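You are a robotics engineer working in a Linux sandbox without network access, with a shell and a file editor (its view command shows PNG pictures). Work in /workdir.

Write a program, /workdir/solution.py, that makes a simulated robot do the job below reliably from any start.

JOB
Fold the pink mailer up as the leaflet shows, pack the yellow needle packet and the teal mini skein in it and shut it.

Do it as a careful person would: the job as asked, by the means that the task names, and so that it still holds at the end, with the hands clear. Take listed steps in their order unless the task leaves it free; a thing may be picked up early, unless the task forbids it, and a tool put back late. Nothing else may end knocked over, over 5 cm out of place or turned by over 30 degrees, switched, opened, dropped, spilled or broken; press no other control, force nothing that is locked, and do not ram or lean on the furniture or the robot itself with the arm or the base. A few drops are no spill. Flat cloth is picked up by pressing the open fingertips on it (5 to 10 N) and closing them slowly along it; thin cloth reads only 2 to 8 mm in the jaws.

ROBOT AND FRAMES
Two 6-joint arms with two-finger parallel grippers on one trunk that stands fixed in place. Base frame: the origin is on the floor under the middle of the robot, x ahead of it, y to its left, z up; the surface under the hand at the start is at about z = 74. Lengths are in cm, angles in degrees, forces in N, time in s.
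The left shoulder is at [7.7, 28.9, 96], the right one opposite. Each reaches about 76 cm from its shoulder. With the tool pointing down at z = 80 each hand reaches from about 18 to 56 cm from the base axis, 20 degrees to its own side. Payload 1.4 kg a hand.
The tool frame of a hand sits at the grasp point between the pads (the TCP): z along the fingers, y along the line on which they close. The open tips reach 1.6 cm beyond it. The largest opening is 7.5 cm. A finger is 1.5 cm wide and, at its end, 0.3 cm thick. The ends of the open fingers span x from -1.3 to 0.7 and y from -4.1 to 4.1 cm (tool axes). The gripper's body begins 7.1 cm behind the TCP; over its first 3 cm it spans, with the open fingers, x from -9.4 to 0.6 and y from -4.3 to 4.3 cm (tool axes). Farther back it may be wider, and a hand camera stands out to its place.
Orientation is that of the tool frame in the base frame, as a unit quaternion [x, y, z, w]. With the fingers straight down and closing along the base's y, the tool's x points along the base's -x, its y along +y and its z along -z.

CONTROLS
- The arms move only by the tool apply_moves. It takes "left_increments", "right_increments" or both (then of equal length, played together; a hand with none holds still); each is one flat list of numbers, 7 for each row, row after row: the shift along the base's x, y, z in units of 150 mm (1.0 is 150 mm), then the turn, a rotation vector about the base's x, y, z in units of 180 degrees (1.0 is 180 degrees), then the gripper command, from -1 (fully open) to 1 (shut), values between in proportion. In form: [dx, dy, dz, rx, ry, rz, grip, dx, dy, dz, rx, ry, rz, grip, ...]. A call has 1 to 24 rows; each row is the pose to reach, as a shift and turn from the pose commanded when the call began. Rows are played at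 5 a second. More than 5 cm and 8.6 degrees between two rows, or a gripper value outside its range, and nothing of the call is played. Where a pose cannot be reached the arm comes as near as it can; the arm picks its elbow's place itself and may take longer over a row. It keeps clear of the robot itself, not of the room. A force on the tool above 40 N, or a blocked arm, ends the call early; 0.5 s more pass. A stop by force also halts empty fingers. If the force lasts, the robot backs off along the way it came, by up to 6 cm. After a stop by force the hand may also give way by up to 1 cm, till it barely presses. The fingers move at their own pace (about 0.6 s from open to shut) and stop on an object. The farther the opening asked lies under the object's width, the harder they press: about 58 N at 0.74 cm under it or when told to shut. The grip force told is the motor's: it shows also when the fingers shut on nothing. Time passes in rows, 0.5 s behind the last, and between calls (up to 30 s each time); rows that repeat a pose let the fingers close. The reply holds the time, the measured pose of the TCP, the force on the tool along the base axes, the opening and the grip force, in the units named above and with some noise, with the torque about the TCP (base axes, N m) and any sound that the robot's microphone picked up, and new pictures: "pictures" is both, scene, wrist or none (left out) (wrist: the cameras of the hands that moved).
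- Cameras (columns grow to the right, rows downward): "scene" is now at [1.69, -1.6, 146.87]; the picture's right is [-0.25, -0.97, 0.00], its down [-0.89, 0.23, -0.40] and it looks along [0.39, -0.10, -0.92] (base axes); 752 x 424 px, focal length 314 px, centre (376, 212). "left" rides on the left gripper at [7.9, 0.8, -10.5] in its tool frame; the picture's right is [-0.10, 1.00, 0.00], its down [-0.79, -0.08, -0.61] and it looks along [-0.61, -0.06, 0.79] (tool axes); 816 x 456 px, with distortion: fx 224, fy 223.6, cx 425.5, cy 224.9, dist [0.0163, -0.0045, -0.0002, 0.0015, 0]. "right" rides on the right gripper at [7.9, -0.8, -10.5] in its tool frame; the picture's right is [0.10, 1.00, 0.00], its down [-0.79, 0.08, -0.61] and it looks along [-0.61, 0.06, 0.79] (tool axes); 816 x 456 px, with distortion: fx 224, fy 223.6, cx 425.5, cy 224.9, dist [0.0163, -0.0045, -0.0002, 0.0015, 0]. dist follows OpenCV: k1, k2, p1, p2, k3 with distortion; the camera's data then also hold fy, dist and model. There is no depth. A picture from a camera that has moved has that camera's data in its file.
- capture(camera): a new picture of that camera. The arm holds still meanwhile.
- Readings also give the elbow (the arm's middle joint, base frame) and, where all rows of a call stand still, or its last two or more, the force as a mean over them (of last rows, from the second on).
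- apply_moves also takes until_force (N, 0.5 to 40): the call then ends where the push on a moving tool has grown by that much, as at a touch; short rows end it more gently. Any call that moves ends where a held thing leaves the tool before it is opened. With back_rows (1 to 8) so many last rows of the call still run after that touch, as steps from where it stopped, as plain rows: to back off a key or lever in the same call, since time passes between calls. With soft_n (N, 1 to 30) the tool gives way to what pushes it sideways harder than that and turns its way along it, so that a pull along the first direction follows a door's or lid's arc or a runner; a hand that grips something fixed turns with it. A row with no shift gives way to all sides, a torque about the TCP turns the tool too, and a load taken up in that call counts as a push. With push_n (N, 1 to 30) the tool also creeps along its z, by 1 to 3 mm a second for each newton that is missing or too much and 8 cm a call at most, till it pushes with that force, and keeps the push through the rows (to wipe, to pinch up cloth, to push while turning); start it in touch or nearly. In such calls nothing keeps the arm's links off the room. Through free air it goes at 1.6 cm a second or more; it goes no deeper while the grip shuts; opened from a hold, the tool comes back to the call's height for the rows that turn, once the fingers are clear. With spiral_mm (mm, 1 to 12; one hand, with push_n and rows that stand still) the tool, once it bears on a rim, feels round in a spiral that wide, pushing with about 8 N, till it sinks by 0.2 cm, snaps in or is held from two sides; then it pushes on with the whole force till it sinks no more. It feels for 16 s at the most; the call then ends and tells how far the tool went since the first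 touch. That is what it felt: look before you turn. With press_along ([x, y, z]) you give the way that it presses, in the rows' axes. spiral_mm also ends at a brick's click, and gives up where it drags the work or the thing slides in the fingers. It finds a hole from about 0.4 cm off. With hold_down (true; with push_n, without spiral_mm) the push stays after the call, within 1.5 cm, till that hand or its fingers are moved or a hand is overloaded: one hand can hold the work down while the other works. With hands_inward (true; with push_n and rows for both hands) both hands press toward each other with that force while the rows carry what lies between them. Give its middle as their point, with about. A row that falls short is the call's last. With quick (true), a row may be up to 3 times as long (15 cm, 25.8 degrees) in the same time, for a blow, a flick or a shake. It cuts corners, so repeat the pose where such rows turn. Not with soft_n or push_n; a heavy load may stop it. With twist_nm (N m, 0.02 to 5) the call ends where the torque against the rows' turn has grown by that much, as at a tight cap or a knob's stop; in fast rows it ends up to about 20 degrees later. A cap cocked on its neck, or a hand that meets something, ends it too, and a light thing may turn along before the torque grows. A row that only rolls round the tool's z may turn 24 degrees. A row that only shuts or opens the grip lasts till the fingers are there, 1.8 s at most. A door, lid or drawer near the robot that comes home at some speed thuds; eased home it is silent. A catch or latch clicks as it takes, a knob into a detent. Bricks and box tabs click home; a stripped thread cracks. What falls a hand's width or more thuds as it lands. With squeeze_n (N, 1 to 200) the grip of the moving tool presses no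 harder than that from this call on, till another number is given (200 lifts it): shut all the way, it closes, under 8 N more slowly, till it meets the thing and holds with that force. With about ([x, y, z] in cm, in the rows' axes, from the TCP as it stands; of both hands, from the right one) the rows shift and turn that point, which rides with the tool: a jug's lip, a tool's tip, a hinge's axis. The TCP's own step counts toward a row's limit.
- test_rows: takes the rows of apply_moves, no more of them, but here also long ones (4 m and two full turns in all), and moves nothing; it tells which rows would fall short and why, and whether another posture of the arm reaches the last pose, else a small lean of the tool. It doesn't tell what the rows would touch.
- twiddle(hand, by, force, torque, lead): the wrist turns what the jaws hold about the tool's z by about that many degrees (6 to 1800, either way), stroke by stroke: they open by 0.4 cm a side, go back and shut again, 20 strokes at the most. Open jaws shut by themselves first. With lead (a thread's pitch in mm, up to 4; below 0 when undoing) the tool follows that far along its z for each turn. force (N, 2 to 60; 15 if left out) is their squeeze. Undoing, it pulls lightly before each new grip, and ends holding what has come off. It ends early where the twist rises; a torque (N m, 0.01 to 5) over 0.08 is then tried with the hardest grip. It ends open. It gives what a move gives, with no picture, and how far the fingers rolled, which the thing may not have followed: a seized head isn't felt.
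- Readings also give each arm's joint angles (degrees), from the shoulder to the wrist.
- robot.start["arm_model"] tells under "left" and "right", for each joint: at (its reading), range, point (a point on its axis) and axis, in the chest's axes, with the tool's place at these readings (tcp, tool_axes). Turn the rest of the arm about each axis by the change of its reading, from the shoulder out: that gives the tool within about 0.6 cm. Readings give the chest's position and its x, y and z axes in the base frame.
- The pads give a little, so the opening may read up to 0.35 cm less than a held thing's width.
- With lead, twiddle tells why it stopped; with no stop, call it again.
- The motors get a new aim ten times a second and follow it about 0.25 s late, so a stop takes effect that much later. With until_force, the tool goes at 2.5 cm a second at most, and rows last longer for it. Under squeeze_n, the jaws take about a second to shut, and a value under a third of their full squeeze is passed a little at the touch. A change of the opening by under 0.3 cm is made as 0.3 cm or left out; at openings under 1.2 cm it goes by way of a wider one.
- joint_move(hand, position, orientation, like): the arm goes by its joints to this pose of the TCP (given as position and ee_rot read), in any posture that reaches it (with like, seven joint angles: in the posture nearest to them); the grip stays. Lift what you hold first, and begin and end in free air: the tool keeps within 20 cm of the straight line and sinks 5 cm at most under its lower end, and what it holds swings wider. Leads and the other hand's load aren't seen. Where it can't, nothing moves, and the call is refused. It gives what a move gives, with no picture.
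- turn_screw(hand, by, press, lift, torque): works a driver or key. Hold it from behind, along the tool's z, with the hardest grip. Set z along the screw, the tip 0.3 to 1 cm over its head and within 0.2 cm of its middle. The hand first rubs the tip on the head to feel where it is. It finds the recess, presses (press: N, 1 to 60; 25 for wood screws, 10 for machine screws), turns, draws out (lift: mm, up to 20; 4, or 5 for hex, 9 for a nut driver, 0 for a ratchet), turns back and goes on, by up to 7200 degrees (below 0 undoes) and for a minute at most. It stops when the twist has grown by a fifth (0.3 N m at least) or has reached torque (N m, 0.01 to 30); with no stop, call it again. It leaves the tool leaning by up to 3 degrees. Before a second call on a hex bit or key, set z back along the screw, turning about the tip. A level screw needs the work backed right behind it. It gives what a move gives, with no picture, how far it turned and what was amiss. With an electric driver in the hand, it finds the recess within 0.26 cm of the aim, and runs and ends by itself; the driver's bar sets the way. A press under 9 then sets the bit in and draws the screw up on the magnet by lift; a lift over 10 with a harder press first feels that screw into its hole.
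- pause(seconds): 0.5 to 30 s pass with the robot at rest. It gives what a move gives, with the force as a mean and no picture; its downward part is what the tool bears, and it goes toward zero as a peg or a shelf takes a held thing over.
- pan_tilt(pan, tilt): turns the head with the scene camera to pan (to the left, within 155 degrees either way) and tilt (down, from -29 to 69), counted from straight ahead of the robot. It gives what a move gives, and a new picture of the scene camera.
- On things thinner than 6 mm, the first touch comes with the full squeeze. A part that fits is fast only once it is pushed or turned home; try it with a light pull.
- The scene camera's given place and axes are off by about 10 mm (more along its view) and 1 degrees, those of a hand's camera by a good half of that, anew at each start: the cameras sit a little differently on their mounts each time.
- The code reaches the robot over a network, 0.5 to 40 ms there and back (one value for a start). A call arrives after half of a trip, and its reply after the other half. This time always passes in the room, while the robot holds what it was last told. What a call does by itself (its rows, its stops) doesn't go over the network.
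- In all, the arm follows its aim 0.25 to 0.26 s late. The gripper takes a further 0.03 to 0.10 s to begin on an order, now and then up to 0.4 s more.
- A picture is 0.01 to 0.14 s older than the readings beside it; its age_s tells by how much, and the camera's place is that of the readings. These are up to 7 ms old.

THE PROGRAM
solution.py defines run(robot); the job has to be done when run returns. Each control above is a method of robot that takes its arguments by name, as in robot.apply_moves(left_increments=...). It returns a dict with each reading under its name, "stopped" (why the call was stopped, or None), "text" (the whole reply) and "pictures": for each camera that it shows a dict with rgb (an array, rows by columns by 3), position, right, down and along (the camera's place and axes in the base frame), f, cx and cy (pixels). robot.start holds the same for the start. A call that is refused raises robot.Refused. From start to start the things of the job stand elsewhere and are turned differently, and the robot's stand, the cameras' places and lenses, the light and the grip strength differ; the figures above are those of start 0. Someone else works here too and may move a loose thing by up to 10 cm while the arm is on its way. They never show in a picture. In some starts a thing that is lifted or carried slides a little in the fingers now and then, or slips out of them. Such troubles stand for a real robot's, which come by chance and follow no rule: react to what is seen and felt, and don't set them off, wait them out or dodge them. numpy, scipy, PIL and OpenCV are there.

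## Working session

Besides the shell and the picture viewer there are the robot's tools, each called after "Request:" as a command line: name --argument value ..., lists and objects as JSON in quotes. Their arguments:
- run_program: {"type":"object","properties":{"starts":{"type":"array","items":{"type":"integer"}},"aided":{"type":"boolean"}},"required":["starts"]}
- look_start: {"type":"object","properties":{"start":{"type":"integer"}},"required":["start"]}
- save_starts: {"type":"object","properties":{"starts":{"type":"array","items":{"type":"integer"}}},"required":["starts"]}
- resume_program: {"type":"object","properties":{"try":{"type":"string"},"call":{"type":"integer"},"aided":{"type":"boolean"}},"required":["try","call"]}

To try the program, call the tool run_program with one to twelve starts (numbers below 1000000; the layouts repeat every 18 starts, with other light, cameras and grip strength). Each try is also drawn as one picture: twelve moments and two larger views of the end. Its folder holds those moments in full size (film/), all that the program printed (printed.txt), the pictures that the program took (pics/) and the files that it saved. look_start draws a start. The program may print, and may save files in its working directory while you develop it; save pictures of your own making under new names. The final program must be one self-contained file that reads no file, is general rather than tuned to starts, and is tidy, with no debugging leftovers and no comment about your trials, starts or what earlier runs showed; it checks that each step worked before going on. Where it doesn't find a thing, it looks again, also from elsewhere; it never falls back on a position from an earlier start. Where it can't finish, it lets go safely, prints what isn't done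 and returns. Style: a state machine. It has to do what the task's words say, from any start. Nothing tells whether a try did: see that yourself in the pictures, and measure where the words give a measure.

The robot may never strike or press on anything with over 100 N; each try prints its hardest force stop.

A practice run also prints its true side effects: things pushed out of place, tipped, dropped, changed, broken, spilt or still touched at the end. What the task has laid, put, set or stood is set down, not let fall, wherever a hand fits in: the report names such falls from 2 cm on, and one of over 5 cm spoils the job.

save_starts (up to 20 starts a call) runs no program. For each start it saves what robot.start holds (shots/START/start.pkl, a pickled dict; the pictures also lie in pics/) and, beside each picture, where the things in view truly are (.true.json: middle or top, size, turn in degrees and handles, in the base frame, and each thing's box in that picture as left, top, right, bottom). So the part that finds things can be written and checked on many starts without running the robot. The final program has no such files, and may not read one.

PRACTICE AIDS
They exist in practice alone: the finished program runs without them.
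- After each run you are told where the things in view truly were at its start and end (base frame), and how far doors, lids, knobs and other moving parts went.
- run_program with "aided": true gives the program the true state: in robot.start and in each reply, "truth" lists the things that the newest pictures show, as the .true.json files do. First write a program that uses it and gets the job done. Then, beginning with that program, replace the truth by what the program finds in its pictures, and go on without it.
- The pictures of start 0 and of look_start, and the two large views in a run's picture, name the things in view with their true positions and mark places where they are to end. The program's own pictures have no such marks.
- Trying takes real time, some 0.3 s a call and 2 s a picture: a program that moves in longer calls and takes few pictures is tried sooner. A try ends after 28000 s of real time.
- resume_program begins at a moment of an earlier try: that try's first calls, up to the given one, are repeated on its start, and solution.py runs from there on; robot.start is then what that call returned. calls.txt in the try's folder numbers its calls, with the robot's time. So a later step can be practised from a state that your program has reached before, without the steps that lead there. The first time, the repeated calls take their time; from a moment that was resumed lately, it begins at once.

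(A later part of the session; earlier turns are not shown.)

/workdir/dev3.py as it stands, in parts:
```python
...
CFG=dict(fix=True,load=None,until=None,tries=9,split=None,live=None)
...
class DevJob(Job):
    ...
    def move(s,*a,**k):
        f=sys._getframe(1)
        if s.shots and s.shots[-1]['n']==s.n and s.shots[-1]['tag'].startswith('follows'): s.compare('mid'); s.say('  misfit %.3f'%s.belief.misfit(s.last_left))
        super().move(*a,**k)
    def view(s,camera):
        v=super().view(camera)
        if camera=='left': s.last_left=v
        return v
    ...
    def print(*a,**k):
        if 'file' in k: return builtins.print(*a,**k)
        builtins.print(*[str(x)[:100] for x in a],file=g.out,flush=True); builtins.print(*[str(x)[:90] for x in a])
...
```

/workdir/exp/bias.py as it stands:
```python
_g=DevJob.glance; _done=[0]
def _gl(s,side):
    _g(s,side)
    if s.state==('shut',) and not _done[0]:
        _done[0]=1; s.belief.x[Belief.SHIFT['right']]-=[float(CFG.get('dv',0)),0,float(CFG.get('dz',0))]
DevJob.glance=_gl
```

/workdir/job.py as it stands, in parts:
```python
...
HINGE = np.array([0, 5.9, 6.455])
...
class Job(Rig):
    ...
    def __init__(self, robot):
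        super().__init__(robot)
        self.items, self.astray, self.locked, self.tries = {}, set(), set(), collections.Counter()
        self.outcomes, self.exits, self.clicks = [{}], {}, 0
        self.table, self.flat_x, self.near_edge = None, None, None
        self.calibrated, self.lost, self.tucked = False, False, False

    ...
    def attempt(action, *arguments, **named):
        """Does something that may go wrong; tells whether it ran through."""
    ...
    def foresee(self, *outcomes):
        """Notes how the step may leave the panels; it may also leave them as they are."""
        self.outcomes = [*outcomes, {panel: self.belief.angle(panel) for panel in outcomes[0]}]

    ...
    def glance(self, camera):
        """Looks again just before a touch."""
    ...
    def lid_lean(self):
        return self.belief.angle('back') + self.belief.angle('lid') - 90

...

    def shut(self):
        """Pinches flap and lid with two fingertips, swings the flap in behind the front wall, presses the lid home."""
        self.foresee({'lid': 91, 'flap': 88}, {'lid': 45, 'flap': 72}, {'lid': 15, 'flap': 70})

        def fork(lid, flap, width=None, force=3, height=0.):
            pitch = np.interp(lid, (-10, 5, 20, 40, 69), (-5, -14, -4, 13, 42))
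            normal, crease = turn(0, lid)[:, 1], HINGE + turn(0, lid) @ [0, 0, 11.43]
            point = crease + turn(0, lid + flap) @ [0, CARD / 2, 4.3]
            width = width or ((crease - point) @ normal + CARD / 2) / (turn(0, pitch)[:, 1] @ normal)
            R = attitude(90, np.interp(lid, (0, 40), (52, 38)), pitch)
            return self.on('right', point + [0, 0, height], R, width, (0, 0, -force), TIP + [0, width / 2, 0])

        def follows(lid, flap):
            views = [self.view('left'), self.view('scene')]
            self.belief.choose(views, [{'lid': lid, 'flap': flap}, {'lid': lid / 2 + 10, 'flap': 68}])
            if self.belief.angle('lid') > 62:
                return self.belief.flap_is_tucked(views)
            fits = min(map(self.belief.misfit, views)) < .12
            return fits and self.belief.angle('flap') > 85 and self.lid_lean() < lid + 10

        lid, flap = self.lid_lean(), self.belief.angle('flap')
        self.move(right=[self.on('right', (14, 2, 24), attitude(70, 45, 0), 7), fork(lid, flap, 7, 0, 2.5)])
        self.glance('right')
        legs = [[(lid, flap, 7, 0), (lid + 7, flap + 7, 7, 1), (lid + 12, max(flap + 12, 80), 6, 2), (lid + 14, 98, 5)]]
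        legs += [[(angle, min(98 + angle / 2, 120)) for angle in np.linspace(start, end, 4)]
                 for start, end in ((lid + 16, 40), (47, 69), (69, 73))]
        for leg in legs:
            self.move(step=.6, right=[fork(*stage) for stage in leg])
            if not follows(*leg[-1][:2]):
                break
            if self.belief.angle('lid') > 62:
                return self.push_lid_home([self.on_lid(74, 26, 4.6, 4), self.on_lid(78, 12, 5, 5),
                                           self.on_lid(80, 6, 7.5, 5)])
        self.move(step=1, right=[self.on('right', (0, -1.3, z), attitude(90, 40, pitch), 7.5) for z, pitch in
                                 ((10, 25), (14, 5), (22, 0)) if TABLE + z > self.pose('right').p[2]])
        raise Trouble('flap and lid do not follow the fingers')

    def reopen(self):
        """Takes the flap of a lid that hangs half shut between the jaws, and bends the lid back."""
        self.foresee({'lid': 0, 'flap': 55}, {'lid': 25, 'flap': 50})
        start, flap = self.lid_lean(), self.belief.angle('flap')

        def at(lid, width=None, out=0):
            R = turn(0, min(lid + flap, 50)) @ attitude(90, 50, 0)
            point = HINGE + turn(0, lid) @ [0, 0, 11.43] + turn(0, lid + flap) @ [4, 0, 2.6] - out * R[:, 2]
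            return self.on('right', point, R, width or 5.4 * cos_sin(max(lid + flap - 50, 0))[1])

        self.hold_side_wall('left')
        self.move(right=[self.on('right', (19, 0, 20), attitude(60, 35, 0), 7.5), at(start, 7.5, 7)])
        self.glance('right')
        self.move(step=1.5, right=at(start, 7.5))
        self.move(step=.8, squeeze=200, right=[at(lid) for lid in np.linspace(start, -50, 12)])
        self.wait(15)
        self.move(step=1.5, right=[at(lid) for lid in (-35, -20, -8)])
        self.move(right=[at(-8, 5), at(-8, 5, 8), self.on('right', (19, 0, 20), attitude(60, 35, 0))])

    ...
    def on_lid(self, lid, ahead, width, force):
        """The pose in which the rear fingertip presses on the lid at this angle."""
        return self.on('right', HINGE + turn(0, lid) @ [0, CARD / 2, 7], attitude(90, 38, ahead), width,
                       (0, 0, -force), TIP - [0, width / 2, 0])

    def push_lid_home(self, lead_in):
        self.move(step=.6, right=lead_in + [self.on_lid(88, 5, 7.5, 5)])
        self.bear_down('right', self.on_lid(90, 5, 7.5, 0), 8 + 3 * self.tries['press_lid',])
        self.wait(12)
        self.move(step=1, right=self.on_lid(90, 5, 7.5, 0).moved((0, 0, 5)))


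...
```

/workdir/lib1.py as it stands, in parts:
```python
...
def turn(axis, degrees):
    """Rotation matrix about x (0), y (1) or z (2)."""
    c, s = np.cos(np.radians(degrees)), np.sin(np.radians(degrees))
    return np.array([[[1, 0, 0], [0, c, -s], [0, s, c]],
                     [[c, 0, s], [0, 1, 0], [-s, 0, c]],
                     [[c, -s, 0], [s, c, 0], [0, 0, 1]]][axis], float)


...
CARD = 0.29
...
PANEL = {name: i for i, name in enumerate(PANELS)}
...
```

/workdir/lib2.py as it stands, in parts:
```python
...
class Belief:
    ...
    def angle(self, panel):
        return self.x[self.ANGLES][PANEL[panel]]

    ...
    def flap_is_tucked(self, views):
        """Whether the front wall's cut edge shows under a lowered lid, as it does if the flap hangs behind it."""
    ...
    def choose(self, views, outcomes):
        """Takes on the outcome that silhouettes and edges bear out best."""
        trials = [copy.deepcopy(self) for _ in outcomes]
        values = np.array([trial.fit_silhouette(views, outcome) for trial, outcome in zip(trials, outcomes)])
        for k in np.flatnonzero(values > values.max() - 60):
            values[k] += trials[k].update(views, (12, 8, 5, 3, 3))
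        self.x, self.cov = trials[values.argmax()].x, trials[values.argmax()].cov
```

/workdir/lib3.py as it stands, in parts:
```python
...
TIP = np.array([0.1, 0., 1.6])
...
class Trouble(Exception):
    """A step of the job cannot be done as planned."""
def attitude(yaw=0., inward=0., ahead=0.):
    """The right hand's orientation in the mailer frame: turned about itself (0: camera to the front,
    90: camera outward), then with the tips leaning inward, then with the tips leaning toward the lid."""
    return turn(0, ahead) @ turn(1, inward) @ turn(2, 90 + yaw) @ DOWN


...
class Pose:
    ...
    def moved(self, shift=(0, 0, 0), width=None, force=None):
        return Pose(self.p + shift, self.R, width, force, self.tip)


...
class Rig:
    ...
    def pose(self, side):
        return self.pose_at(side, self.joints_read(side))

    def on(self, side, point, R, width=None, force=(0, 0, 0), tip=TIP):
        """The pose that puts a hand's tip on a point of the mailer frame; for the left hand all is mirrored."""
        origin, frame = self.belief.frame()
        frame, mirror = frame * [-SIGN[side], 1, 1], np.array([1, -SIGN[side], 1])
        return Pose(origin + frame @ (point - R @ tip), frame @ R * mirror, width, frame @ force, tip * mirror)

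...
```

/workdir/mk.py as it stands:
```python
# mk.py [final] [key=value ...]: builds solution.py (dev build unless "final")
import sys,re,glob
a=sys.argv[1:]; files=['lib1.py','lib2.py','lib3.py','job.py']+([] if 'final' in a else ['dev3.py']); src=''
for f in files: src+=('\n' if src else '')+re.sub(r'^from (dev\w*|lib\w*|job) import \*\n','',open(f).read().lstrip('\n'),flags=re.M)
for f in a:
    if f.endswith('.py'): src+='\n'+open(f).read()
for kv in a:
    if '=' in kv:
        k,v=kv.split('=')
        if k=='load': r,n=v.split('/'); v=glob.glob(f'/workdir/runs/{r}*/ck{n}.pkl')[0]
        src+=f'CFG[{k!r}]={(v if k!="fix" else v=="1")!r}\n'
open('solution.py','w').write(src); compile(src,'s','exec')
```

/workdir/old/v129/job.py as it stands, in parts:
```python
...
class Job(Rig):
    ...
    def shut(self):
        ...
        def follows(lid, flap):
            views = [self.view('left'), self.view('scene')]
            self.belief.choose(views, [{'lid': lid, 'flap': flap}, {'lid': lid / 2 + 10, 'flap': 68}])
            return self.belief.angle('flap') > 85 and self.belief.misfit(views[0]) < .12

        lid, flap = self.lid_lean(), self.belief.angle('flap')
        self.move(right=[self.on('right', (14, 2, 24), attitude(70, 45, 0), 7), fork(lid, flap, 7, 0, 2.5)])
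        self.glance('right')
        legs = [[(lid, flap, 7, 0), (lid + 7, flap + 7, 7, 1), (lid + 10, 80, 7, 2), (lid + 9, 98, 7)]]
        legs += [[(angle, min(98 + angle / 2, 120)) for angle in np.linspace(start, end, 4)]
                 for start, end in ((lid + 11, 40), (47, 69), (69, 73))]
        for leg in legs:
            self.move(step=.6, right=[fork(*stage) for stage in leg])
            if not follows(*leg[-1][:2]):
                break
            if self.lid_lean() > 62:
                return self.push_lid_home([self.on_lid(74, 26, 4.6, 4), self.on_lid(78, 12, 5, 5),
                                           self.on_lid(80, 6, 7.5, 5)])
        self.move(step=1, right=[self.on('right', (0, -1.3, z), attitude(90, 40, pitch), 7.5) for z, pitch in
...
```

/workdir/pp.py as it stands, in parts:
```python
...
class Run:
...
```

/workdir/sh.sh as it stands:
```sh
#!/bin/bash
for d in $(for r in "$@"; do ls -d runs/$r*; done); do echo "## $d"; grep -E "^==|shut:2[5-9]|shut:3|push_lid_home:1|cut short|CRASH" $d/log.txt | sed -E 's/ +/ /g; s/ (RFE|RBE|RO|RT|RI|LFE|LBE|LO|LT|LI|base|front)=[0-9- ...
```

Request:
resume_program --try "128_start72" --call 483 --aided true

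```text
start 72: the program ran to its end; ended at 1074 s after 48 calls; force stops 0; side effects: none; picture: runs/135_start72/film.png
truly, at the start (base frame, cm): pink mailer middle [27.7, -2.9, 74.1], turned -114.0 degrees; yellow needle packet middle [43.3, -32.3, 74.8], turned 119.0 degrees; pink mailer inside top [28.0, -3.0, 74.3], turned -114.0 degrees; teal mini skein middle [28.7, 20.0, 75.7], turned -19.0 degrees; pink mailer left outer wall middle [32.8, 8.5, 74.1], turned to -0.0 degrees (shut 90.0, open 0.0); pink mailer left wall top middle [34.3, 11.7, 74.1], turned to -0.0 degrees (shut 90.0, open 0.0); pink mailer right lid wing middle [39.7, -19.9, 74.1], turned to 0.0 degrees (shut 90.0, open 0.0); pink mailer right back ear middle [31.0, -17.1, 74.1], turned to 0.0 degrees (shut 90.0, open 0.0); pink mailer left inner wall middle [35.7, 14.8, 74.1], turned to -0.0 degrees (shut 90.0, open 0.0); pink mailer left back ear middle [40.6, 4.0, 74.1], turned to 0.0 degrees (shut 90.0, open 0.0); pink mailer left front ear middle [24.3, 11.4, 74.1], turned to -0.0 degrees (shut 90.0, open 0.0); pink mailer back wall middle [35.9, -6.6, 74.1], turned to -0.0 degrees (shut 90.0, open 0.0); pink mailer front wall middle [19.4, 0.9, 74.1], turned to 0.0 degrees (shut 90.0, open 0.0); pink mailer right wall top middle [21.0, -17.4, 74.1], turned to 0.0 degrees (shut 90.0, open 0.0); pink mailer lid middle [44.0, -10.3, 74.1], turned to -0.0 degrees (shut 90.0, open 0.0); pink mailer right outer wall middle [22.5, -14.3, 74.1], turned to -0.0 degrees (shut 90.0, open 0.0)
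truly, at the end (base frame, cm): pink mailer right wall top middle [34.2, -8.8, 80.5], turned to 88.6 degrees (shut 90.0, open 0.0); pink mailer left wall top middle [34.4, 9.2, 80.4], turned to 90.8 degrees (shut 90.0, open 0.0); pink mailer right outer wall middle [34.2, -9.1, 77.3], turned to 89.6 degrees (shut 90.0, open 0.0); pink mailer right inner wall middle [34.2, -8.4, 77.4], turned to 90.8 degrees (shut 90.0, open 0.0); pink mailer right lid wing middle [34.3, -7.8, 77.9], turned to 95.0 degrees (shut 90.0, open 0.0); pink mailer left outer wall middle [34.4, 9.6, 77.3], turned to 89.6 degrees (shut 90.0, open 0.0); pink mailer left lid wing middle [34.4, 8.3, 77.9], turned to 92.5 degrees (shut 90.0, open 0.0); pink mailer left inner wall middle [34.3, 8.9, 77.3], turned to 88.6 degrees (shut 90.0, open 0.0); pink mailer lid middle [34.3, 0.2, 80.2], turned to 91.1 degrees (shut 90.0, open 0.0); pink mailer front wall middle [28.3, 0.3, 77.3], turned to 89.2 degrees (shut 90.0, open 0.0); pink mailer tuck flap middle [28.6, 0.3, 77.2], turned to 88.5 degrees (shut 90.0, open 0.0); mailer leaflet middle [72.1, -6.1, 87.3], turned -92.0 degrees
truly, parts that move: pink mailer left outer wall turns from 90 (shut) to 0 (open) degrees: -0 at the start, -0 to 89.6 on the way, 89.6 at the end; pink mailer left wall top turns from 90 (shut) to 0 (open) degrees: -0 at the start, -0 to 91 on the way, 90.8 at the end; pink mailer right lid wing turns from 90 (shut) to 0 (open) degrees: 0 at the start, 0 to 95.1 on the way, 95 at the end; pink mailer right back ear turns from 90 (shut) to 0 (open) degrees: 0 at the start, 0 to 0 on the way, 0 at the end; pink mailer left inner wall turns from 90 (shut) to 0 (open) degrees: -0 at the start, -0 to 88.6 on the way, 88.6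 at the end; pink mailer left back ear turns from 90 (shut) to 0 (open) degrees: 0 at the start, 0 to 0 on the way, 0 at the end; pink mailer left front ear turns from 90 (shut) to 0 (open) degrees: -0 at the start, -0 to 89.5 on the way, 89.5 at the end; pink mailer back wall turns from 90 (shut) to 0 (open) degrees: -0 at the start, -0 to 91.2 on the way, 91.2 at the end
shut was cut short: flap and lid do not follow the fingers
Done: the mailer is folded, packed and shut.
```

```bash
cd /workdir && ./sh.sh 135
```

```text
## runs/135_start72
== 483 shut [ 36.2 0.3 -89. ] back=89 lid=-8 flap=63 RW=95 LW=92 t=994
 487 shut:27 R[-0.3 0.4 17.3] f[0 0 7] w5.1 back=91 lid=20 flap=72 
 491 shut:33 R[0. -1.5 22. ] f[-1 2 1] w7.5 lid=5 flap=63 
shut was cut short: flap and lid do not follow the fingers
== 499 shut [ 36.2 0.3 -89. ] back=91 lid=5 flap=63 RW=95 LW=92 t=1018
 505 shut:27 R[-0.2 -2.1 15.2] f[1 -2 1] w5.0 [34. 0.6 -89. ] lid=7 flap=117 stopped in row 17 (right hand): t
 506 shut:27 R[-0.1 -2.1 15.3] f[-2 1 2] w5.0 
 510 shut:27 R[-0. -3.4 11.2] f[1 1 3] w4.5 lid=35 flap=128 
 514 shut:27 R[0.3 -4.6 5.9] f[-1 0 2] w4.4 lid=72 flap=128 
 518 push_lid_home:1 R[0.3 -1. 6.6] f[0 1 4] w7.5 [34.4 0.3 -90. ] lid=91 flap=89 
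== end 531 [ 34.3 0.2 -90. ] back=91 lid=91 flap=88 RW=95 LW=92 t=1074 cpu=4
```

```bash
cd /workdir && python3 - <<'E'
def rep(f,a,b):
    s=open(f).read(); assert s.count(a)==1,(f,a,s.count(a)); open(f,'w').write(s.replace(a,b))
rep('job.py',"""(lid + 12, max(flap + 12, 80), 6, 2), (lid + 14, 98, 5)]]
""","""(lid + 10, 80, 7, 2), (lid + 9, 98, 7)]]
""")
rep('job.py',"((lid + 16, 40), (47, 69), (69, 73))","((lid + 11, 40), (47, 69), (69, 73))")
E
cat > t24.py <<'E'
from pp import *
import sys
for name in sorted(sum([glob.glob(f'runs/{a}*') for a in sys.argv[1:]],[])):
    try: Q=Run(name[5:])
    except: continue
    L=[l for l in Q.log if l['state']==('shut',)]
    if not L: continue
    ks=[h for h in Q.shots if h['tag'].startswith('follows') and h['camera']=='left']; a0=L[0]['ang']; l0=a0[PANEL['lid']]+a0[PANEL['back']]-90; o=f'{name[5:]} rest {l0:.0f}/{a0[PANEL["flap"]]:.0f}'
    for h in ks:
        e=[l for l in Q.log if l['n']<=h['n']][-1]; A=e['ang']; l=A[PANEL['lid']]+A[PANEL['back']]-90; fl=A[PANEL['flap']]; org,F=e['frame']; p,Rr,w=e['hands']['right']
        c=HINGE+turn(0,l)@[0,0,11.43]; a=turn(0,l+fl).T@(F.T@(p+Rr@(TIP+[0,w/2,0])-org)-c)
        o+=f' | {l:.0f}/{fl:.0f} d={a[2]:.1f} g={a[1]:.1f} dx={e["pose"][0]-L[0]["pose"][0]:.1f}'
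    print(o)
E
python3 t24.py 127_start6[357] 128 130; python3 mk.py exp/bias.py fix=0 load=128_start72/483 dv=-.8
```

```text
127_start63 rest -3/62 | 9/100 d=4.2 g=0.4 dx=0.0 | 42/118 d=4.0 g=0.4 dx=0.0 | 72/119 d=3.8 g=0.1 dx=0.4
127_start65 rest -7/63 | 4/103 d=4.1 g=0.5 dx=0.0 | 42/120 d=3.9 g=0.4 dx=0.1 | 73/117 d=3.7 g=-0.1 dx=0.7
127_start67 rest -4/60 | 8/102 d=3.9 g=0.4 dx=0.0 | 42/120 d=3.9 g=0.5 dx=-0.2 | 73/119 d=3.6 g=0.1 dx=0.2
128_start71 rest -4/56 | 7/102 d=4.2 g=0.3 dx=0.0 | 42/117 d=3.9 g=0.2 dx=0.1 | 73/115 d=3.7 g=-0.1 dx=0.6
128_start72 rest -9/63 | 2/102 d=4.2 g=0.3 dx=0.0 | 43/118 d=4.0 g=0.3 dx=0.0 | 73/115 d=3.7 g=-0.2 dx=0.7
128_start73 rest -3/59 | 8/102 d=4.1 g=0.4 dx=0.0 | 43/120 d=3.8 g=0.3 dx=-0.1 | 72/116 d=3.6 g=-0.3 dx=0.6
128_start74 rest -4/59 | 8/103 d=3.9 g=0.4 dx=0.0 | 43/121 d=3.9 g=0.4 dx=-0.1 | 73/118 d=3.7 g=-0.1 dx=0.5
128_start75 rest -6/60 | 7/105 d=3.5 g=0.4 dx=0.1 | 43/118 d=3.9 g=0.3 dx=0.2 | 72/116 d=3.8 g=-0.1 dx=0.8
128_start76 rest -6/60 | 6/103 d=3.9 g=0.4 dx=0.0 | 45/114 d=3.6 g=0.2 dx=0.3 | 72/110 d=3.7 g=-0.7 dx=1.5
128_start77 rest -10/64 | 2/101 d=3.9 g=0.4 dx=0.0 | 45/115 d=3.5 g=0.1 dx=0.2 | 73/108 d=3.4 g=-0.7 dx=1.5
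128_start78 rest -12/63 | -2/103 d=4.3 g=0.4 dx=0.0 | 40/122 d=4.3 g=0.7 dx=-0.4 | 73/118 d=3.7 g=0.1 dx=0.0
128_start79 rest -2/57 | 9/102 d=4.2 g=0.4 dx=0.0 | 43/117 d=3.8 g=0.4 dx=-0.1 | 72/115 d=3.7 g=-0.2 dx=0.7
128_start80 rest -2/62 | 8/102 d=4.1 g=0.3 dx=0.0 | 40/120 d=4.2 g=0.4 dx=-0.2 | 72/118 d=3.8 g=-0.2 dx=0.3
130_start83 rest -3/55 | 9/103 d=4.2 g=0.4 dx=0.1 | 40/120 d=4.1 g=0.5 dx=0.0 | 73/118 d=3.7 g=0.1 dx=0.4
```

Request:
resume_program --try "128_start72" --call 483 --aided true

```text
start 72: the program ran to its end; ended at 1090 s after 59 calls; force stops 0; side effects: none; picture: runs/136_start72/film.png
truly, at the start (base frame, cm): pink mailer middle [27.7, -2.9, 74.1], turned -114.0 degrees; yellow needle packet middle [43.3, -32.3, 74.8], turned 119.0 degrees; pink mailer inside top [28.0, -3.0, 74.3], turned -114.0 degrees; teal mini skein middle [28.7, 20.0, 75.7], turned -19.0 degrees; pink mailer left outer wall middle [32.8, 8.5, 74.1], turned to -0.0 degrees (shut 90.0, open 0.0); pink mailer left wall top middle [34.3, 11.7, 74.1], turned to -0.0 degrees (shut 90.0, open 0.0); pink mailer right lid wing middle [39.7, -19.9, 74.1], turned to 0.0 degrees (shut 90.0, open 0.0); pink mailer right back ear middle [31.0, -17.1, 74.1], turned to 0.0 degrees (shut 90.0, open 0.0); pink mailer left inner wall middle [35.7, 14.8, 74.1], turned to -0.0 degrees (shut 90.0, open 0.0); pink mailer left back ear middle [40.6, 4.0, 74.1], turned to 0.0 degrees (shut 90.0, open 0.0); pink mailer left front ear middle [24.3, 11.4, 74.1], turned to -0.0 degrees (shut 90.0, open 0.0); pink mailer back wall middle [35.9, -6.6, 74.1], turned to -0.0 degrees (shut 90.0, open 0.0); pink mailer front wall middle [19.4, 0.9, 74.1], turned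 to 0.0 degrees (shut 90.0, open 0.0); pink mailer right wall top middle [21.0, -17.4, 74.1], turned to 0.0 degrees (shut 90.0, open 0.0); pink mailer lid middle [44.0, -10.3, 74.1], turned to -0.0 degrees (shut 90.0, open 0.0); pink mailer right outer wall middle [22.5, -14.3, 74.1], turned to -0.0 degrees (shut 90.0, open 0.0)
truly, at the end (base frame, cm): pink mailer right wall top middle [36.1, -9.4, 80.5], turned to 89.0 degrees (shut 90.0, open 0.0); pink mailer left wall top middle [36.3, 8.7, 80.4], turned to 90.9 degrees (shut 90.0, open 0.0); pink mailer right outer wall middle [36.1, -9.7, 77.3], turned to 89.6 degrees (shut 90.0, open 0.0); pink mailer left outer wall middle [36.3, 9.0, 77.3], turned to 89.6 degrees (shut 90.0, open 0.0); pink mailer right inner wall middle [36.2, -9.0, 77.4], turned to 90.4 degrees (shut 90.0, open 0.0); pink mailer right lid wing middle [36.2, -8.3, 77.9], turned to 95.0 degrees (shut 90.0, open 0.0); pink mailer left inner wall middle [36.3, 8.3, 77.3], turned to 88.4 degrees (shut 90.0, open 0.0); pink mailer left lid wing middle [36.4, 7.8, 77.9], turned to 92.5 degrees (shut 90.0, open 0.0); pink mailer lid middle [36.3, -0.3, 80.2], turned to 91.4 degrees (shut 90.0, open 0.0); pink mailer front wall middle [30.3, -0.3, 77.3], turned to 89.3 degrees (shut 90.0, open 0.0); pink mailer tuck flap middle [30.6, -0.3, 77.2], turned to 88.1 degrees (shut 90.0, open 0.0); pink mailer back wall middle [42.1, -0.4, 77.3], turned to 90.9 degrees (shut 90.0, open 0.0); mailer leaflet middle [72.1, -6.1, 87.3], turned -92.0 degrees
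truly, parts that move: pink mailer left outer wall turns from 90 (shut) to 0 (open) degrees: -0 at the start, -0 to 89.6 on the way, 89.6 at the end; pink mailer left wall top turns from 90 (shut) to 0 (open) degrees: -0 at the start, -0 to 91 on the way, 90.9 at the end; pink mailer right lid wing turns from 90 (shut) to 0 (open) degrees: 0 at the start, 0 to 95.1 on the way, 95 at the end; pink mailer right back ear turns from 90 (shut) to 0 (open) degrees: 0 at the start, 0 to 89.5 on the way, 89.5 at the end; pink mailer left inner wall turns from 90 (shut) to 0 (open) degrees: -0 at the start, -0 to 88.4 on the way, 88.4 at the end; pink mailer left back ear turns from 90 (shut) to 0 (open) degrees: 0 at the start, 0 to 0 on the way, 0 at the end; pink mailer left front ear turns from 90 (shut) to 0 (open) degrees: -0 at the start, -0 to 89.5 on the way, 89.5 at the end; pink mailer back wall turns from 90 (shut) to 0 (open) degrees: -0 at the start, -0 to 91.2 on the way, 90.9 at the end
shut was cut short: flap and lid do not follow the fingers
Done: the mailer is folded, packed and shut.
```

```bash
cd /workdir && ./sh.sh 136; python3 mk.py exp/bias.py fix=0 load=128_start72/483 dv=.8
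```

```text
## runs/136_start72
== 483 shut [ 36.2 0.3 -89. ] back=89 lid=-8 flap=63 RW=95 LW=92 t=994
 487 shut:27 R[0.3 1.6 16.9] f[0 0 1] w7.2 
 491 shut:33 R[-0.1 -1.5 21.9] f[0 0 0] w7.5 [34. 0.5 -89. ] lid=-5 
shut was cut short: flap and lid do not follow the fingers
== 499 shift 36.5 [ 34. 0.5 -89. ] back=90 lid=-5 flap=63 RW=95 LW=92 t=1018
== 514 shut [ 36.1 0. -90. ] back=90 lid=-5 flap=63 RW=95 LW=92 t=1038
 520 shut:27 R[0.2 0.7 16.9] f[2 -1 3] w6.9 back=91 lid=1 flap=103 
 524 shut:27 R[0. -3.7 11.1] f[0 -1 4] w4.4 lid=46 flap=110 
 528 shut:27 R[0.1 -4.7 5.8] f[1 -2 4] w4.4 [36.7 -0.1 -90. ] lid=76 flap=101 
 532 push_lid_home:1 R[0.6 -1.1 6.4] f[0 1 5] w7.5 [36.3 -0.3 -90. ] lid=91 flap=88 
== end 542 [ 36.2 -0.3 -90. ] back=91 lid=91 flap=88 RW=95 LW=92 t=1090 cpu=4
```

Request:
resume_program --try "128_start72" --call 483 --aided true

```text
start 72: the program ran to its end; ended at 1072 s after 45 calls; force stops 0; side effects: none; picture: runs/137_start72/film.png
truly, at the start (base frame, cm): pink mailer middle [27.7, -2.9, 74.1], turned -114.0 degrees; yellow needle packet middle [43.3, -32.3, 74.8], turned 119.0 degrees; pink mailer inside top [28.0, -3.0, 74.3], turned -114.0 degrees; teal mini skein middle [28.7, 20.0, 75.7], turned -19.0 degrees; pink mailer left outer wall middle [32.8, 8.5, 74.1], turned to -0.0 degrees (shut 90.0, open 0.0); pink mailer left wall top middle [34.3, 11.7, 74.1], turned to -0.0 degrees (shut 90.0, open 0.0); pink mailer right lid wing middle [39.7, -19.9, 74.1], turned to 0.0 degrees (shut 90.0, open 0.0); pink mailer right back ear middle [31.0, -17.1, 74.1], turned to 0.0 degrees (shut 90.0, open 0.0); pink mailer left inner wall middle [35.7, 14.8, 74.1], turned to -0.0 degrees (shut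 90.0, open 0.0); pink mailer left back ear middle [40.6, 4.0, 74.1], turned to 0.0 degrees (shut 90.0, open 0.0); pink mailer left front ear middle [24.3, 11.4, 74.1], turned to -0.0 degrees (shut 90.0, open 0.0); pink mailer back wall middle [35.9, -6.6, 74.1], turned to -0.0 degrees (shut 90.0, open 0.0); pink mailer front wall middle [19.4, 0.9, 74.1], turned to 0.0 degrees (shut 90.0, open 0.0); pink mailer right wall top middle [21.0, -17.4, 74.1], turned to 0.0 degrees (shut 90.0, open 0.0); pink mailer lid middle [44.0, -10.3, 74.1], turned to -0.0 degrees (shut 90.0, open 0.0); pink mailer right outer wall middle [22.5, -14.3, 74.1], turned to -0.0 degrees (shut 90.0, open 0.0)
truly, at the end (base frame, cm): pink mailer right wall top middle [35.0, -9.1, 80.5], turned to 89.0 degrees (shut 90.0, open 0.0); pink mailer left wall top middle [35.7, 8.9, 80.4], turned to 90.9 degrees (shut 90.0, open 0.0); pink mailer right outer wall middle [35.0, -9.5, 77.3], turned to 89.6 degrees (shut 90.0, open 0.0); pink mailer right inner wall middle [35.0, -8.8, 77.4], turned to 90.3 degrees (shut 90.0, open 0.0); pink mailer right lid wing middle [35.1, -8.1, 77.9], turned to 95.0 degrees (shut 90.0, open 0.0); pink mailer left outer wall middle [35.7, 9.2, 77.3], turned to 89.6 degrees (shut 90.0, open 0.0); pink mailer left lid wing middle [35.7, 8.0, 77.9], turned to 92.5 degrees (shut 90.0, open 0.0); pink mailer left inner wall middle [35.7, 8.5, 77.3], turned to 88.4 degrees (shut 90.0, open 0.0); pink mailer lid middle [35.4, -0.1, 80.2], turned to 91.2 degrees (shut 90.0, open 0.0); pink mailer front wall middle [29.4, 0.1, 77.3], turned to 89.3 degrees (shut 90.0, open 0.0); pink mailer tuck flap middle [29.7, 0.1, 77.2], turned to 88.4 degrees (shut 90.0, open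 0.0); pink mailer back wall middle [41.2, -0.3, 77.3], turned to 91.1 degrees (shut 90.0, open 0.0); mailer leaflet middle [72.1, -6.1, 87.3], turned -92.0 degrees
truly, parts that move: pink mailer left outer wall turns from 90 (shut) to 0 (open) degrees: -0 at the start, -0 to 89.6 on the way, 89.6 at the end; pink mailer left wall top turns from 90 (shut) to 0 (open) degrees: -0 at the start, -0 to 91 on the way, 90.9 at the end; pink mailer right lid wing turns from 90 (shut) to 0 (open) degrees: 0 at the start, 0 to 95.1 on the way, 95 at the end; pink mailer right back ear turns from 90 (shut) to 0 (open) degrees: 0 at the start, 0 to 0 on the way, 0 at the end; pink mailer left inner wall turns from 90 (shut) to 0 (open) degrees: -0 at the start, -0 to 88.4 on the way, 88.4 at the end; pink mailer left back ear turns from 90 (shut) to 0 (open) degrees: 0 at the start, 0 to 0 on the way, 0 at the end; pink mailer left front ear turns from 90 (shut) to 0 (open) degrees: -0 at the start, -0 to 89.5 on the way, 89.5 at the end; pink mailer back wall turns from 90 (shut) to 0 (open) degrees: -0 at the start, -0 to 91.2 on the way, 91.1 at the end
shut was cut short: flap and lid do not follow the fingers
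Done: the mailer is folded, packed and shut.
```

```bash
cd /workdir && ./sh.sh 137
```

```text
## runs/137_start72
== 483 shut [ 36.2 0.3 -89. ] back=89 lid=-8 flap=63 RW=95 LW=92 t=994
 487 shut:27 R[-0.2 1.4 17.7] f[0 0 6] w6.9 back=91 lid=14 flap=74 
 491 shut:33 R[-0. -1.5 21.9] f[-1 2 1] w7.5 lid=2 flap=63 
shut was cut short: flap and lid do not follow the fingers
== 499 shut [ 36.2 0.3 -89. ] back=91 lid=2 flap=63 RW=95 LW=92 t=1019
 503 shut:27 R[0.1 -1.2 15.8] f[0 -2 2] w6.9 lid=8 flap=107 
 507 shut:27 R[0. -3.3 11.4] f[0 -1 3] w4.5 [36.2 0.2 -90. ] lid=35 flap=126 
 511 shut:27 R[0.1 -4.3 7.5] f[0 -1 2] w4.5 [35.9 0.2 -90. ] lid=59 flap=132 stopped in row 14 (right hand): t
 512 shut:27 R[0.2 -4.6 5.8] f[0 0 3] w4.5 lid=71 
 516 push_lid_home:1 R[0.2 -0.9 6.6] f[3 -1 9] w7.5 [35.6 0.1 -92. ] lid=91 flap=88 
== end 528 [ 35.3 -0.1 -92. ] back=91 lid=91 flap=88 RW=95 LW=92 t=1072 cpu=3
```

```bash
cd /workdir && python3 - <<'E'
s=open('job.py').read()
a=s.index("    def shut(self):"); b=s.index("    def reopen(self):")
new='''    def shut(self):
        """Pinches flap and lid with two fingertips, swings the flap in behind the front wall, presses the lid home."""
        self.foresee({'lid': 91, 'flap': 88}, {'lid': 45, 'flap': 72}, {'lid': 15, 'flap': 70})

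        def fork(lid, flap, width=None, force=3, height=0.):
            pitch = np.interp(lid, (-10, 5, 20, 40, 69), (-5, -14, -4, 13, 42))
            normal, crease = turn(0, lid)[:, 1], HINGE + turn(0, lid) @ [0, 0, 11.43]
            point = crease + turn(0, lid + flap) @ [0, CARD / 2, 4.3]
            width = width or ((crease - point) @ normal + CARD / 2) / (turn(0, pitch)[:, 1] @ normal)
            R = attitude(90, np.interp(lid, (0, 40), (52, 38)), pitch)
            point += [0, np.interp(lid, (15, 40), (self.flap_aim, 0)), height]
            return self.on('right', point, R, width, (0, 0, -force), TIP + [0, width / 2, 0])

        lid, flap = self.lid_lean(), self.belief.angle('flap')
        self.move(right=[self.on('right', (14, 2, 24), attitude(70, 45, 0), 7), fork(lid, flap, 7, 0, 2.5)])
        self.glance('right')
        legs = [[(lid, flap, 7, 0), (lid + 7, flap + 7, 7, 1), (lid + 10, 80, 7, 2), (lid + 9, 98, 7)]]
        legs += [[(angle, min(98 + angle / 2, 120)) for angle in np.linspace(start, end, 4)]
                 for start, end in ((lid + 11, 40), (47, 69), (69, 73))]
        for leg in legs:
            self.move(step=.6, right=[fork(*stage) for stage in leg])
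            if not self.lid_follows(*leg[-1][:2]):
                break
            if self.belief.angle('lid') > 62:
                return self.push_lid_home([self.on_lid(74, 26, 4.6, 4), self.on_lid(78, 12, 5, 5),
                                           self.on_lid(80, 6, 7.5, 5)])
        origin, frame = self.belief.frame()
        _, v, height = (self.pose('right').p - origin) @ frame
        self.move(step=1, right=[self.on('right', (0, max(v - 3, -1.3), z), attitude(90, 40, pitch), 7.5)
                                 for z, pitch in ((10, 25), (14, 5), (22, 0)) if z > height])
        raise Trouble('flap and lid do not follow the fingers')

    def lid_follows(self, lid, flap):
        """Whether lid and flap have come to these angles; if not, corrects the aim at the flap for the next attempt."""
        belief, views = self.belief, [self.view('left'), self.view('scene')]
        belief.choose(views, [{'lid': lid, 'flap': flap}, {'lid': lid / 2 + 10, 'flap': 68}])
        if belief.angle('lid') > 62:
            return belief.flap_is_tucked(views)
        if min(map(belief.misfit, views)) > .12:
            return False
        ran_ahead, missed = self.lid_lean() > lid + 10, belief.angle('flap') < 85
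        self.flap_aim += -.45 if ran_ahead else .45 * missed
        return not (ran_ahead or missed)

'''
s=s[:a]+new+s[b:]
s=s.replace("        self.outcomes, self.exits, self.clicks = [{}], {}, 0\n","        self.outcomes, self.exits, self.clicks, self.flap_aim = [{}], {}, 0, 0.\n")
open('job.py','w').write(s)
for f in('dev3.py','t24.py'):
    t=open(f).read().replace("startswith('follows')","startswith(('follows','lid_follows'))"); open(f,'w').write(t)
E
sed -i 's/shut:2\[5-9\]|shut:3/shut:2|shut:3/' sh.sh
cat > exp/bias.py <<'E'
_cmd=DevJob.joints_for
def _jf(s,side,pose):
    if s.state==('shut',) and side=='right' and s.biased: pose=pose.moved((float(CFG.get('dv',0)),0,float(CFG.get('dz',0))))
    return _cmd(s,side,pose)
DevJob.joints_for=_jf; DevJob.biased=True
E
python3 mk.py exp/bias.py fix=0 load=128_start72/483 dv=.9
```

```text
(no output)
```

Request:
resume_program --try "128_start72" --call 483 --aided true

```text
start 72: the program ran to its end; ended at 1088 s after 58 calls; force stops 0; side effects: none; picture: runs/138_start72/film.png
truly, at the start (base frame, cm): pink mailer middle [27.7, -2.9, 74.1], turned -114.0 degrees; yellow needle packet middle [43.3, -32.3, 74.8], turned 119.0 degrees; pink mailer inside top [28.0, -3.0, 74.3], turned -114.0 degrees; teal mini skein middle [28.7, 20.0, 75.7], turned -19.0 degrees; pink mailer left outer wall middle [32.8, 8.5, 74.1], turned to -0.0 degrees (shut 90.0, open 0.0); pink mailer left wall top middle [34.3, 11.7, 74.1], turned to -0.0 degrees (shut 90.0, open 0.0); pink mailer right lid wing middle [39.7, -19.9, 74.1], turned to 0.0 degrees (shut 90.0, open 0.0); pink mailer right back ear middle [31.0, -17.1, 74.1], turned to 0.0 degrees (shut 90.0, open 0.0); pink mailer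 left inner wall middle [35.7, 14.8, 74.1], turned to -0.0 degrees (shut 90.0, open 0.0); pink mailer left back ear middle [40.6, 4.0, 74.1], turned to 0.0 degrees (shut 90.0, open 0.0); pink mailer left front ear middle [24.3, 11.4, 74.1], turned to -0.0 degrees (shut 90.0, open 0.0); pink mailer back wall middle [35.9, -6.6, 74.1], turned to -0.0 degrees (shut 90.0, open 0.0); pink mailer front wall middle [19.4, 0.9, 74.1], turned to 0.0 degrees (shut 90.0, open 0.0); pink mailer right wall top middle [21.0, -17.4, 74.1], turned to 0.0 degrees (shut 90.0, open 0.0); pink mailer lid middle [44.0, -10.3, 74.1], turned to -0.0 degrees (shut 90.0, open 0.0); pink mailer right outer wall middle [22.5, -14.3, 74.1], turned to -0.0 degrees (shut 90.0, open 0.0)
truly, at the end (base frame, cm): pink mailer right wall top middle [35.5, -9.4, 80.5], turned to 88.9 degrees (shut 90.0, open 0.0); pink mailer left wall top middle [36.5, 8.6, 80.4], turned to 90.9 degrees (shut 90.0, open 0.0); pink mailer right outer wall middle [35.5, -9.7, 77.3], turned to 89.6 degrees (shut 90.0, open 0.0); pink mailer right inner wall middle [35.6, -9.0, 77.4], turned to 90.4 degrees (shut 90.0, open 0.0); pink mailer right lid wing middle [35.6, -8.4, 77.9], turned to 95.0 degrees (shut 90.0, open 0.0); pink mailer left outer wall middle [36.6, 8.9, 77.3], turned to 89.6 degrees (shut 90.0, open 0.0); pink mailer left inner wall middle [36.5, 8.2, 77.3], turned to 88.4 degrees (shut 90.0, open 0.0); pink mailer left lid wing middle [36.5, 7.7, 77.9], turned to 92.5 degrees (shut 90.0, open 0.0); pink mailer lid middle [36.1, -0.4, 80.2], turned to 91.1 degrees (shut 90.0, open 0.0); pink mailer front wall middle [30.1, -0.1, 77.3], turned to 89.2 degrees (shut 90.0, open 0.0); pink mailer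 tuck flap middle [30.4, -0.1, 77.2], turned to 88.5 degrees (shut 90.0, open 0.0); pink mailer back wall middle [41.9, -0.7, 77.3], turned to 91.2 degrees (shut 90.0, open 0.0); mailer leaflet middle [72.1, -6.1, 87.3], turned -92.0 degrees
truly, parts that move: pink mailer left outer wall turns from 90 (shut) to 0 (open) degrees: -0 at the start, -0 to 89.6 on the way, 89.6 at the end; pink mailer left wall top turns from 90 (shut) to 0 (open) degrees: -0 at the start, -0 to 91 on the way, 90.9 at the end; pink mailer right lid wing turns from 90 (shut) to 0 (open) degrees: 0 at the start, 0 to 95.1 on the way, 95 at the end; pink mailer right back ear turns from 90 (shut) to 0 (open) degrees: 0 at the start, 0 to 89.5 on the way, 89.5 at the end; pink mailer left inner wall turns from 90 (shut) to 0 (open) degrees: -0 at the start, -0 to 88.4 on the way, 88.4 at the end; pink mailer left back ear turns from 90 (shut) to 0 (open) degrees: 0 at the start, 0 to 0 on the way, 0 at the end; pink mailer left front ear turns from 90 (shut) to 0 (open) degrees: -0 at the start, -0 to 89.5 on the way, 89.5 at the end; pink mailer back wall turns from 90 (shut) to 0 (open) degrees: -0 at the start, -0 to 91.2 on the way, 91.2 at the end
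shut was cut short: flap and lid do not follow the fingers
Done: the mailer is folded, packed and shut.
```

```bash
cd /workdir && ./sh.sh 138; python3 mk.py exp/bias.py fix=0 load=128_start72/483 dv=-.9
```

```text
## runs/138_start72
== 483 shut [ 36.2 0.3 -89. ] back=89 lid=-8 flap=63 RW=95 LW=92 t=994
 487 shut:20 R[-0.2 2.5 17.5] f[0 0 4] w6.9 back=91 lid=16 flap=64 
 491 shut:28 R[-0.2 6.8 22.1] f[0 1 0] w7.5 [33.3 0.3 -90. ] lid=2 
shut was cut short: flap and lid do not follow the fingers
== 499 shift 36.5 [ 33.3 0.3 -90. ] back=91 lid=2 flap=63 RW=95 LW=92 t=1018
== 514 shut [ 36.2 0.1 -91. ] back=91 flap=63 RW=95 LW=92 t=1038
 518 shut:20 R[0.1 0.4 16.4] f[0 -1 4] w6.9 lid=10 flap=106 
 522 shut:20 R[-0.1 -2.4 11.3] f[-1 0 4] w4.4 lid=34 flap=130 
 526 shut:20 R[0.2 -3.7 5.9] f[0 -2 4] w4.4 lid=71 
 530 push_lid_home:1 R[0.3 -0.1 6.6] f[1 0 4] w7.5 [36.4 -0.1 -94. ] lid=90 flap=89 
== end 541 [ 36. -0.4 -93. ] back=91 lid=91 flap=88 RW=95 LW=92 t=1088 cpu=5
```

Request:
resume_program --try "128_start72" --call 483 --aided true

```text
start 72: the program ran to its end; ended at 1214 s after 120 calls; force stops 0; side effects: none; picture: runs/139_start72/film.png
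truly, at the start (base frame, cm): pink mailer middle [27.7, -2.9, 74.1], turned -114.0 degrees; yellow needle packet middle [43.3, -32.3, 74.8], turned 119.0 degrees; pink mailer inside top [28.0, -3.0, 74.3], turned -114.0 degrees; teal mini skein middle [28.7, 20.0, 75.7], turned -19.0 degrees; pink mailer left outer wall middle [32.8, 8.5, 74.1], turned to -0.0 degrees (shut 90.0, open 0.0); pink mailer left wall top middle [34.3, 11.7, 74.1], turned to -0.0 degrees (shut 90.0, open 0.0); pink mailer right lid wing middle [39.7, -19.9, 74.1], turned to 0.0 degrees (shut 90.0, open 0.0); pink mailer right back ear middle [31.0, -17.1, 74.1], turned to 0.0 degrees (shut 90.0, open 0.0); pink mailer left inner wall middle [35.7, 14.8, 74.1], turned to -0.0 degrees (shut 90.0, open 0.0); pink mailer left back ear middle [40.6, 4.0, 74.1], turned to 0.0 degrees (shut 90.0, open 0.0); pink mailer left front ear middle [24.3, 11.4, 74.1], turned to -0.0 degrees (shut 90.0, open 0.0); pink mailer back wall middle [35.9, -6.6, 74.1], turned to -0.0 degrees (shut 90.0, open 0.0); pink mailer front wall middle [19.4, 0.9, 74.1], turned to 0.0 degrees (shut 90.0, open 0.0); pink mailer right wall top middle [21.0, -17.4, 74.1], turned to 0.0 degrees (shut 90.0, open 0.0); pink mailer lid middle [44.0, -10.3, 74.1], turned to -0.0 degrees (shut 90.0, open 0.0); pink mailer right outer wall middle [22.5, -14.3, 74.1], turned to -0.0 degrees (shut 90.0, open 0.0)
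truly, at the end (base frame, cm): pink mailer middle [35.4, 1.0, 74.1], turned -89.0 degrees; yellow needle packet middle [34.9, -2.3, 75.1], turned -178.0 degrees; pink mailer inside top [35.8, 1.0, 74.3], turned -89.0 degrees; teal mini skein middle [36.0, 4.8, 76.0], turned 3.0 degrees; pink mailer left lid wing middle [38.1, 9.1, 85.9], turned to 93.7 degrees (shut 90.0, open 0.0); pink mailer left wall top middle [35.3, 10.0, 80.4], turned to 94.3 degrees (shut 90.0, open 0.0); pink mailer right lid wing middle [38.4, -6.9, 85.9], turned to 94.8 degrees (shut 90.0, open 0.0); pink mailer right wall top middle [35.6, -8.0, 80.5], turned to 88.4 degrees (shut 90.0, open 0.0); pink mailer left outer wall middle [35.3, 10.4, 77.3], turned to 89.6 degrees (shut 90.0, open 0.0); pink mailer right outer wall middle [35.6, -8.3, 77.3], turned to 89.6 degrees (shut 90.0, open 0.0); pink mailer left inner wall middle [35.3, 9.7, 77.3], turned to 85.1 degrees (shut 90.0, open 0.0); pink mailer right inner wall middle [35.6, -7.6, 77.4], turned to 91.0 degrees (shut 90.0, open 0.0); pink mailer tuck flap middle [37.2, 1.1, 92.8], turned to 62.8 degrees (shut 90.0, open 0.0); pink mailer lid middle [40.6, 1.1, 86.2], turned to 6.4 degrees (shut 90.0, open 0.0); pink mailer front wall middle [29.6, 0.9, 77.3], turned to 90.5 degrees (shut 90.0, open 0.0); pink mailer back wall middle [41.3, 1.1, 77.3], turned to 90.6 degrees (shut 90.0, open 0.0)
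truly, parts that move: pink mailer left outer wall turns from 90 (shut) to 0 (open) degrees: -0 at the start, -0 to 89.6 on the way, 89.6 at the end; pink mailer left wall top turns from 90 (shut) to 0 (open) degrees: -0 at the start, -0 to 94.8 on the way, 94.3 at the end; pink mailer right lid wing turns from 90 (shut) to 0 (open) degrees: 0 at the start, 0 to 95.1 on the way, 94.8 at the end; pink mailer right back ear turns from 90 (shut) to 0 (open) degrees: 0 at the start, 0 to 0 on the way, 0 at the end; pink mailer left inner wall turns from 90 (shut) to 0 (open) degrees: -0 at the start, -0 to 88.7 on the way, 85.1 at the end; pink mailer left back ear turns from 90 (shut) to 0 (open) degrees: 0 at the start, 0 to 89.5 on the way, 89.5 at the end; pink mailer left front ear turns from 90 (shut) to 0 (open) degrees: -0 at the start, -0 to 89.5 on the way, 89.5 at the end; pink mailer back wall turns from 90 (shut) to 0 (open) degrees: -0 at the start, -0 to 91.2 on the way, 90.6 at the end
shut was cut short: flap and lid do not follow the fingers
shut was cut short: flap and lid do not follow the fingers
shut was cut short: flap and lid do not follow the fingers
shut was cut short: flap and lid do not follow the fingers
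Gave up at the step shut - not done: shutting the lid
```

```bash
cd /workdir && ./sh.sh 139
```

```text
## runs/139_start72
== 483 shut [ 36.2 0.3 -89. ] back=89 lid=-8 flap=63 RW=95 LW=92 t=994
 487 shut:20 R[0.4 0.7 16.7] f[-1 1 1] w7.2 
 491 shut:28 R[-0.4 0.7 22.2] f[0 1 0] w7.5 [35.7 0.3 -89. ] lid=-6 
shut was cut short: flap and lid do not follow the fingers
== 499 shut [ 35.7 0.3 -89. ] back=90 lid=-6 flap=63 RW=95 LW=92 t=1018
 503 shut:20 R[0.3 0.6 16.9] f[1 -1 3] w6.9 lid=1 flap=103 
 507 shut:20 R[-0.1 -3.5 12.9] f[1 -2 2] w4.6 lid=35 flap=106 stopped in row 16 (right hand): the held thing l
 508 shut:20 R[-0. -4.5 11.3] f[-2 0 2] w4.5 lid=46 flap=105 
 512 shut:20 R[0.2 -5. 10. ] f[-2 0 1] w4.5 lid=55 flap=102 stopped in row 4 (right hand): the held thing left
 513 shut:20 R[-1. -4.3 7.8] f[1 -2 9] w4.5 [37.2 1.2 -87. ] lid=60 flap=106 
 517 push_lid_home:1 R[-0.1 -1.8 6.9] f[4 -2 12] w7.5 [37.4 1.3 -86. ] lid=87 flap=45 
== 530 reopen [ 36.5 0.4 -86. ] back=91 lid=54 flap=53 RW=95 LW=92 t=1074
== 555 shut [ 36.3 1.2 -87. ] back=89 lid=-2 flap=50 RW=95 LW=94 t=1139
 559 shut:20 R[0.1 0.1 16.6] f[1 0 2] w6.9 back=90 lid=30 flap=61 
 563 shut:28 R[0.1 -0.1 21.8] f[-1 2 1] w7.5 lid=6 
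shut was cut short: flap and lid do not follow the fingers
== 571 shut [ 36.3 1.2 -87. ] back=91 lid=6 flap=61 RW=95 LW=94 t=1165
 575 shut:20 R[0.2 -2.6 15.4] f[0 -1 3] w6.9 lid=37 flap=70 
 579 shut:28 R[-0.2 -2.3 22. ] f[0 0 -1] w7.5 lid=6 flap=63 
shut was cut short: flap and lid do not follow the fingers
== 587 shut [ 36.3 1.2 -87. ] back=91 lid=6 flap=63 RW=95 LW=94 t=1189
 591 shut:20 R[0.4 -2.7 15.2] f[0 -1 0] w7.2 lid=11 
 595 shut:28 R[-0.2 -2.3 22.1] f[1 1 -1] w7.5 [35.4 1. -89. ] lid=6 
shut was cut short: flap and lid do not follow the fingers
== end 603 [ 35.4 1. -89. ] back=91 lid=6 flap=63 RW=95 LW=94 t=1214 cpu=10
```

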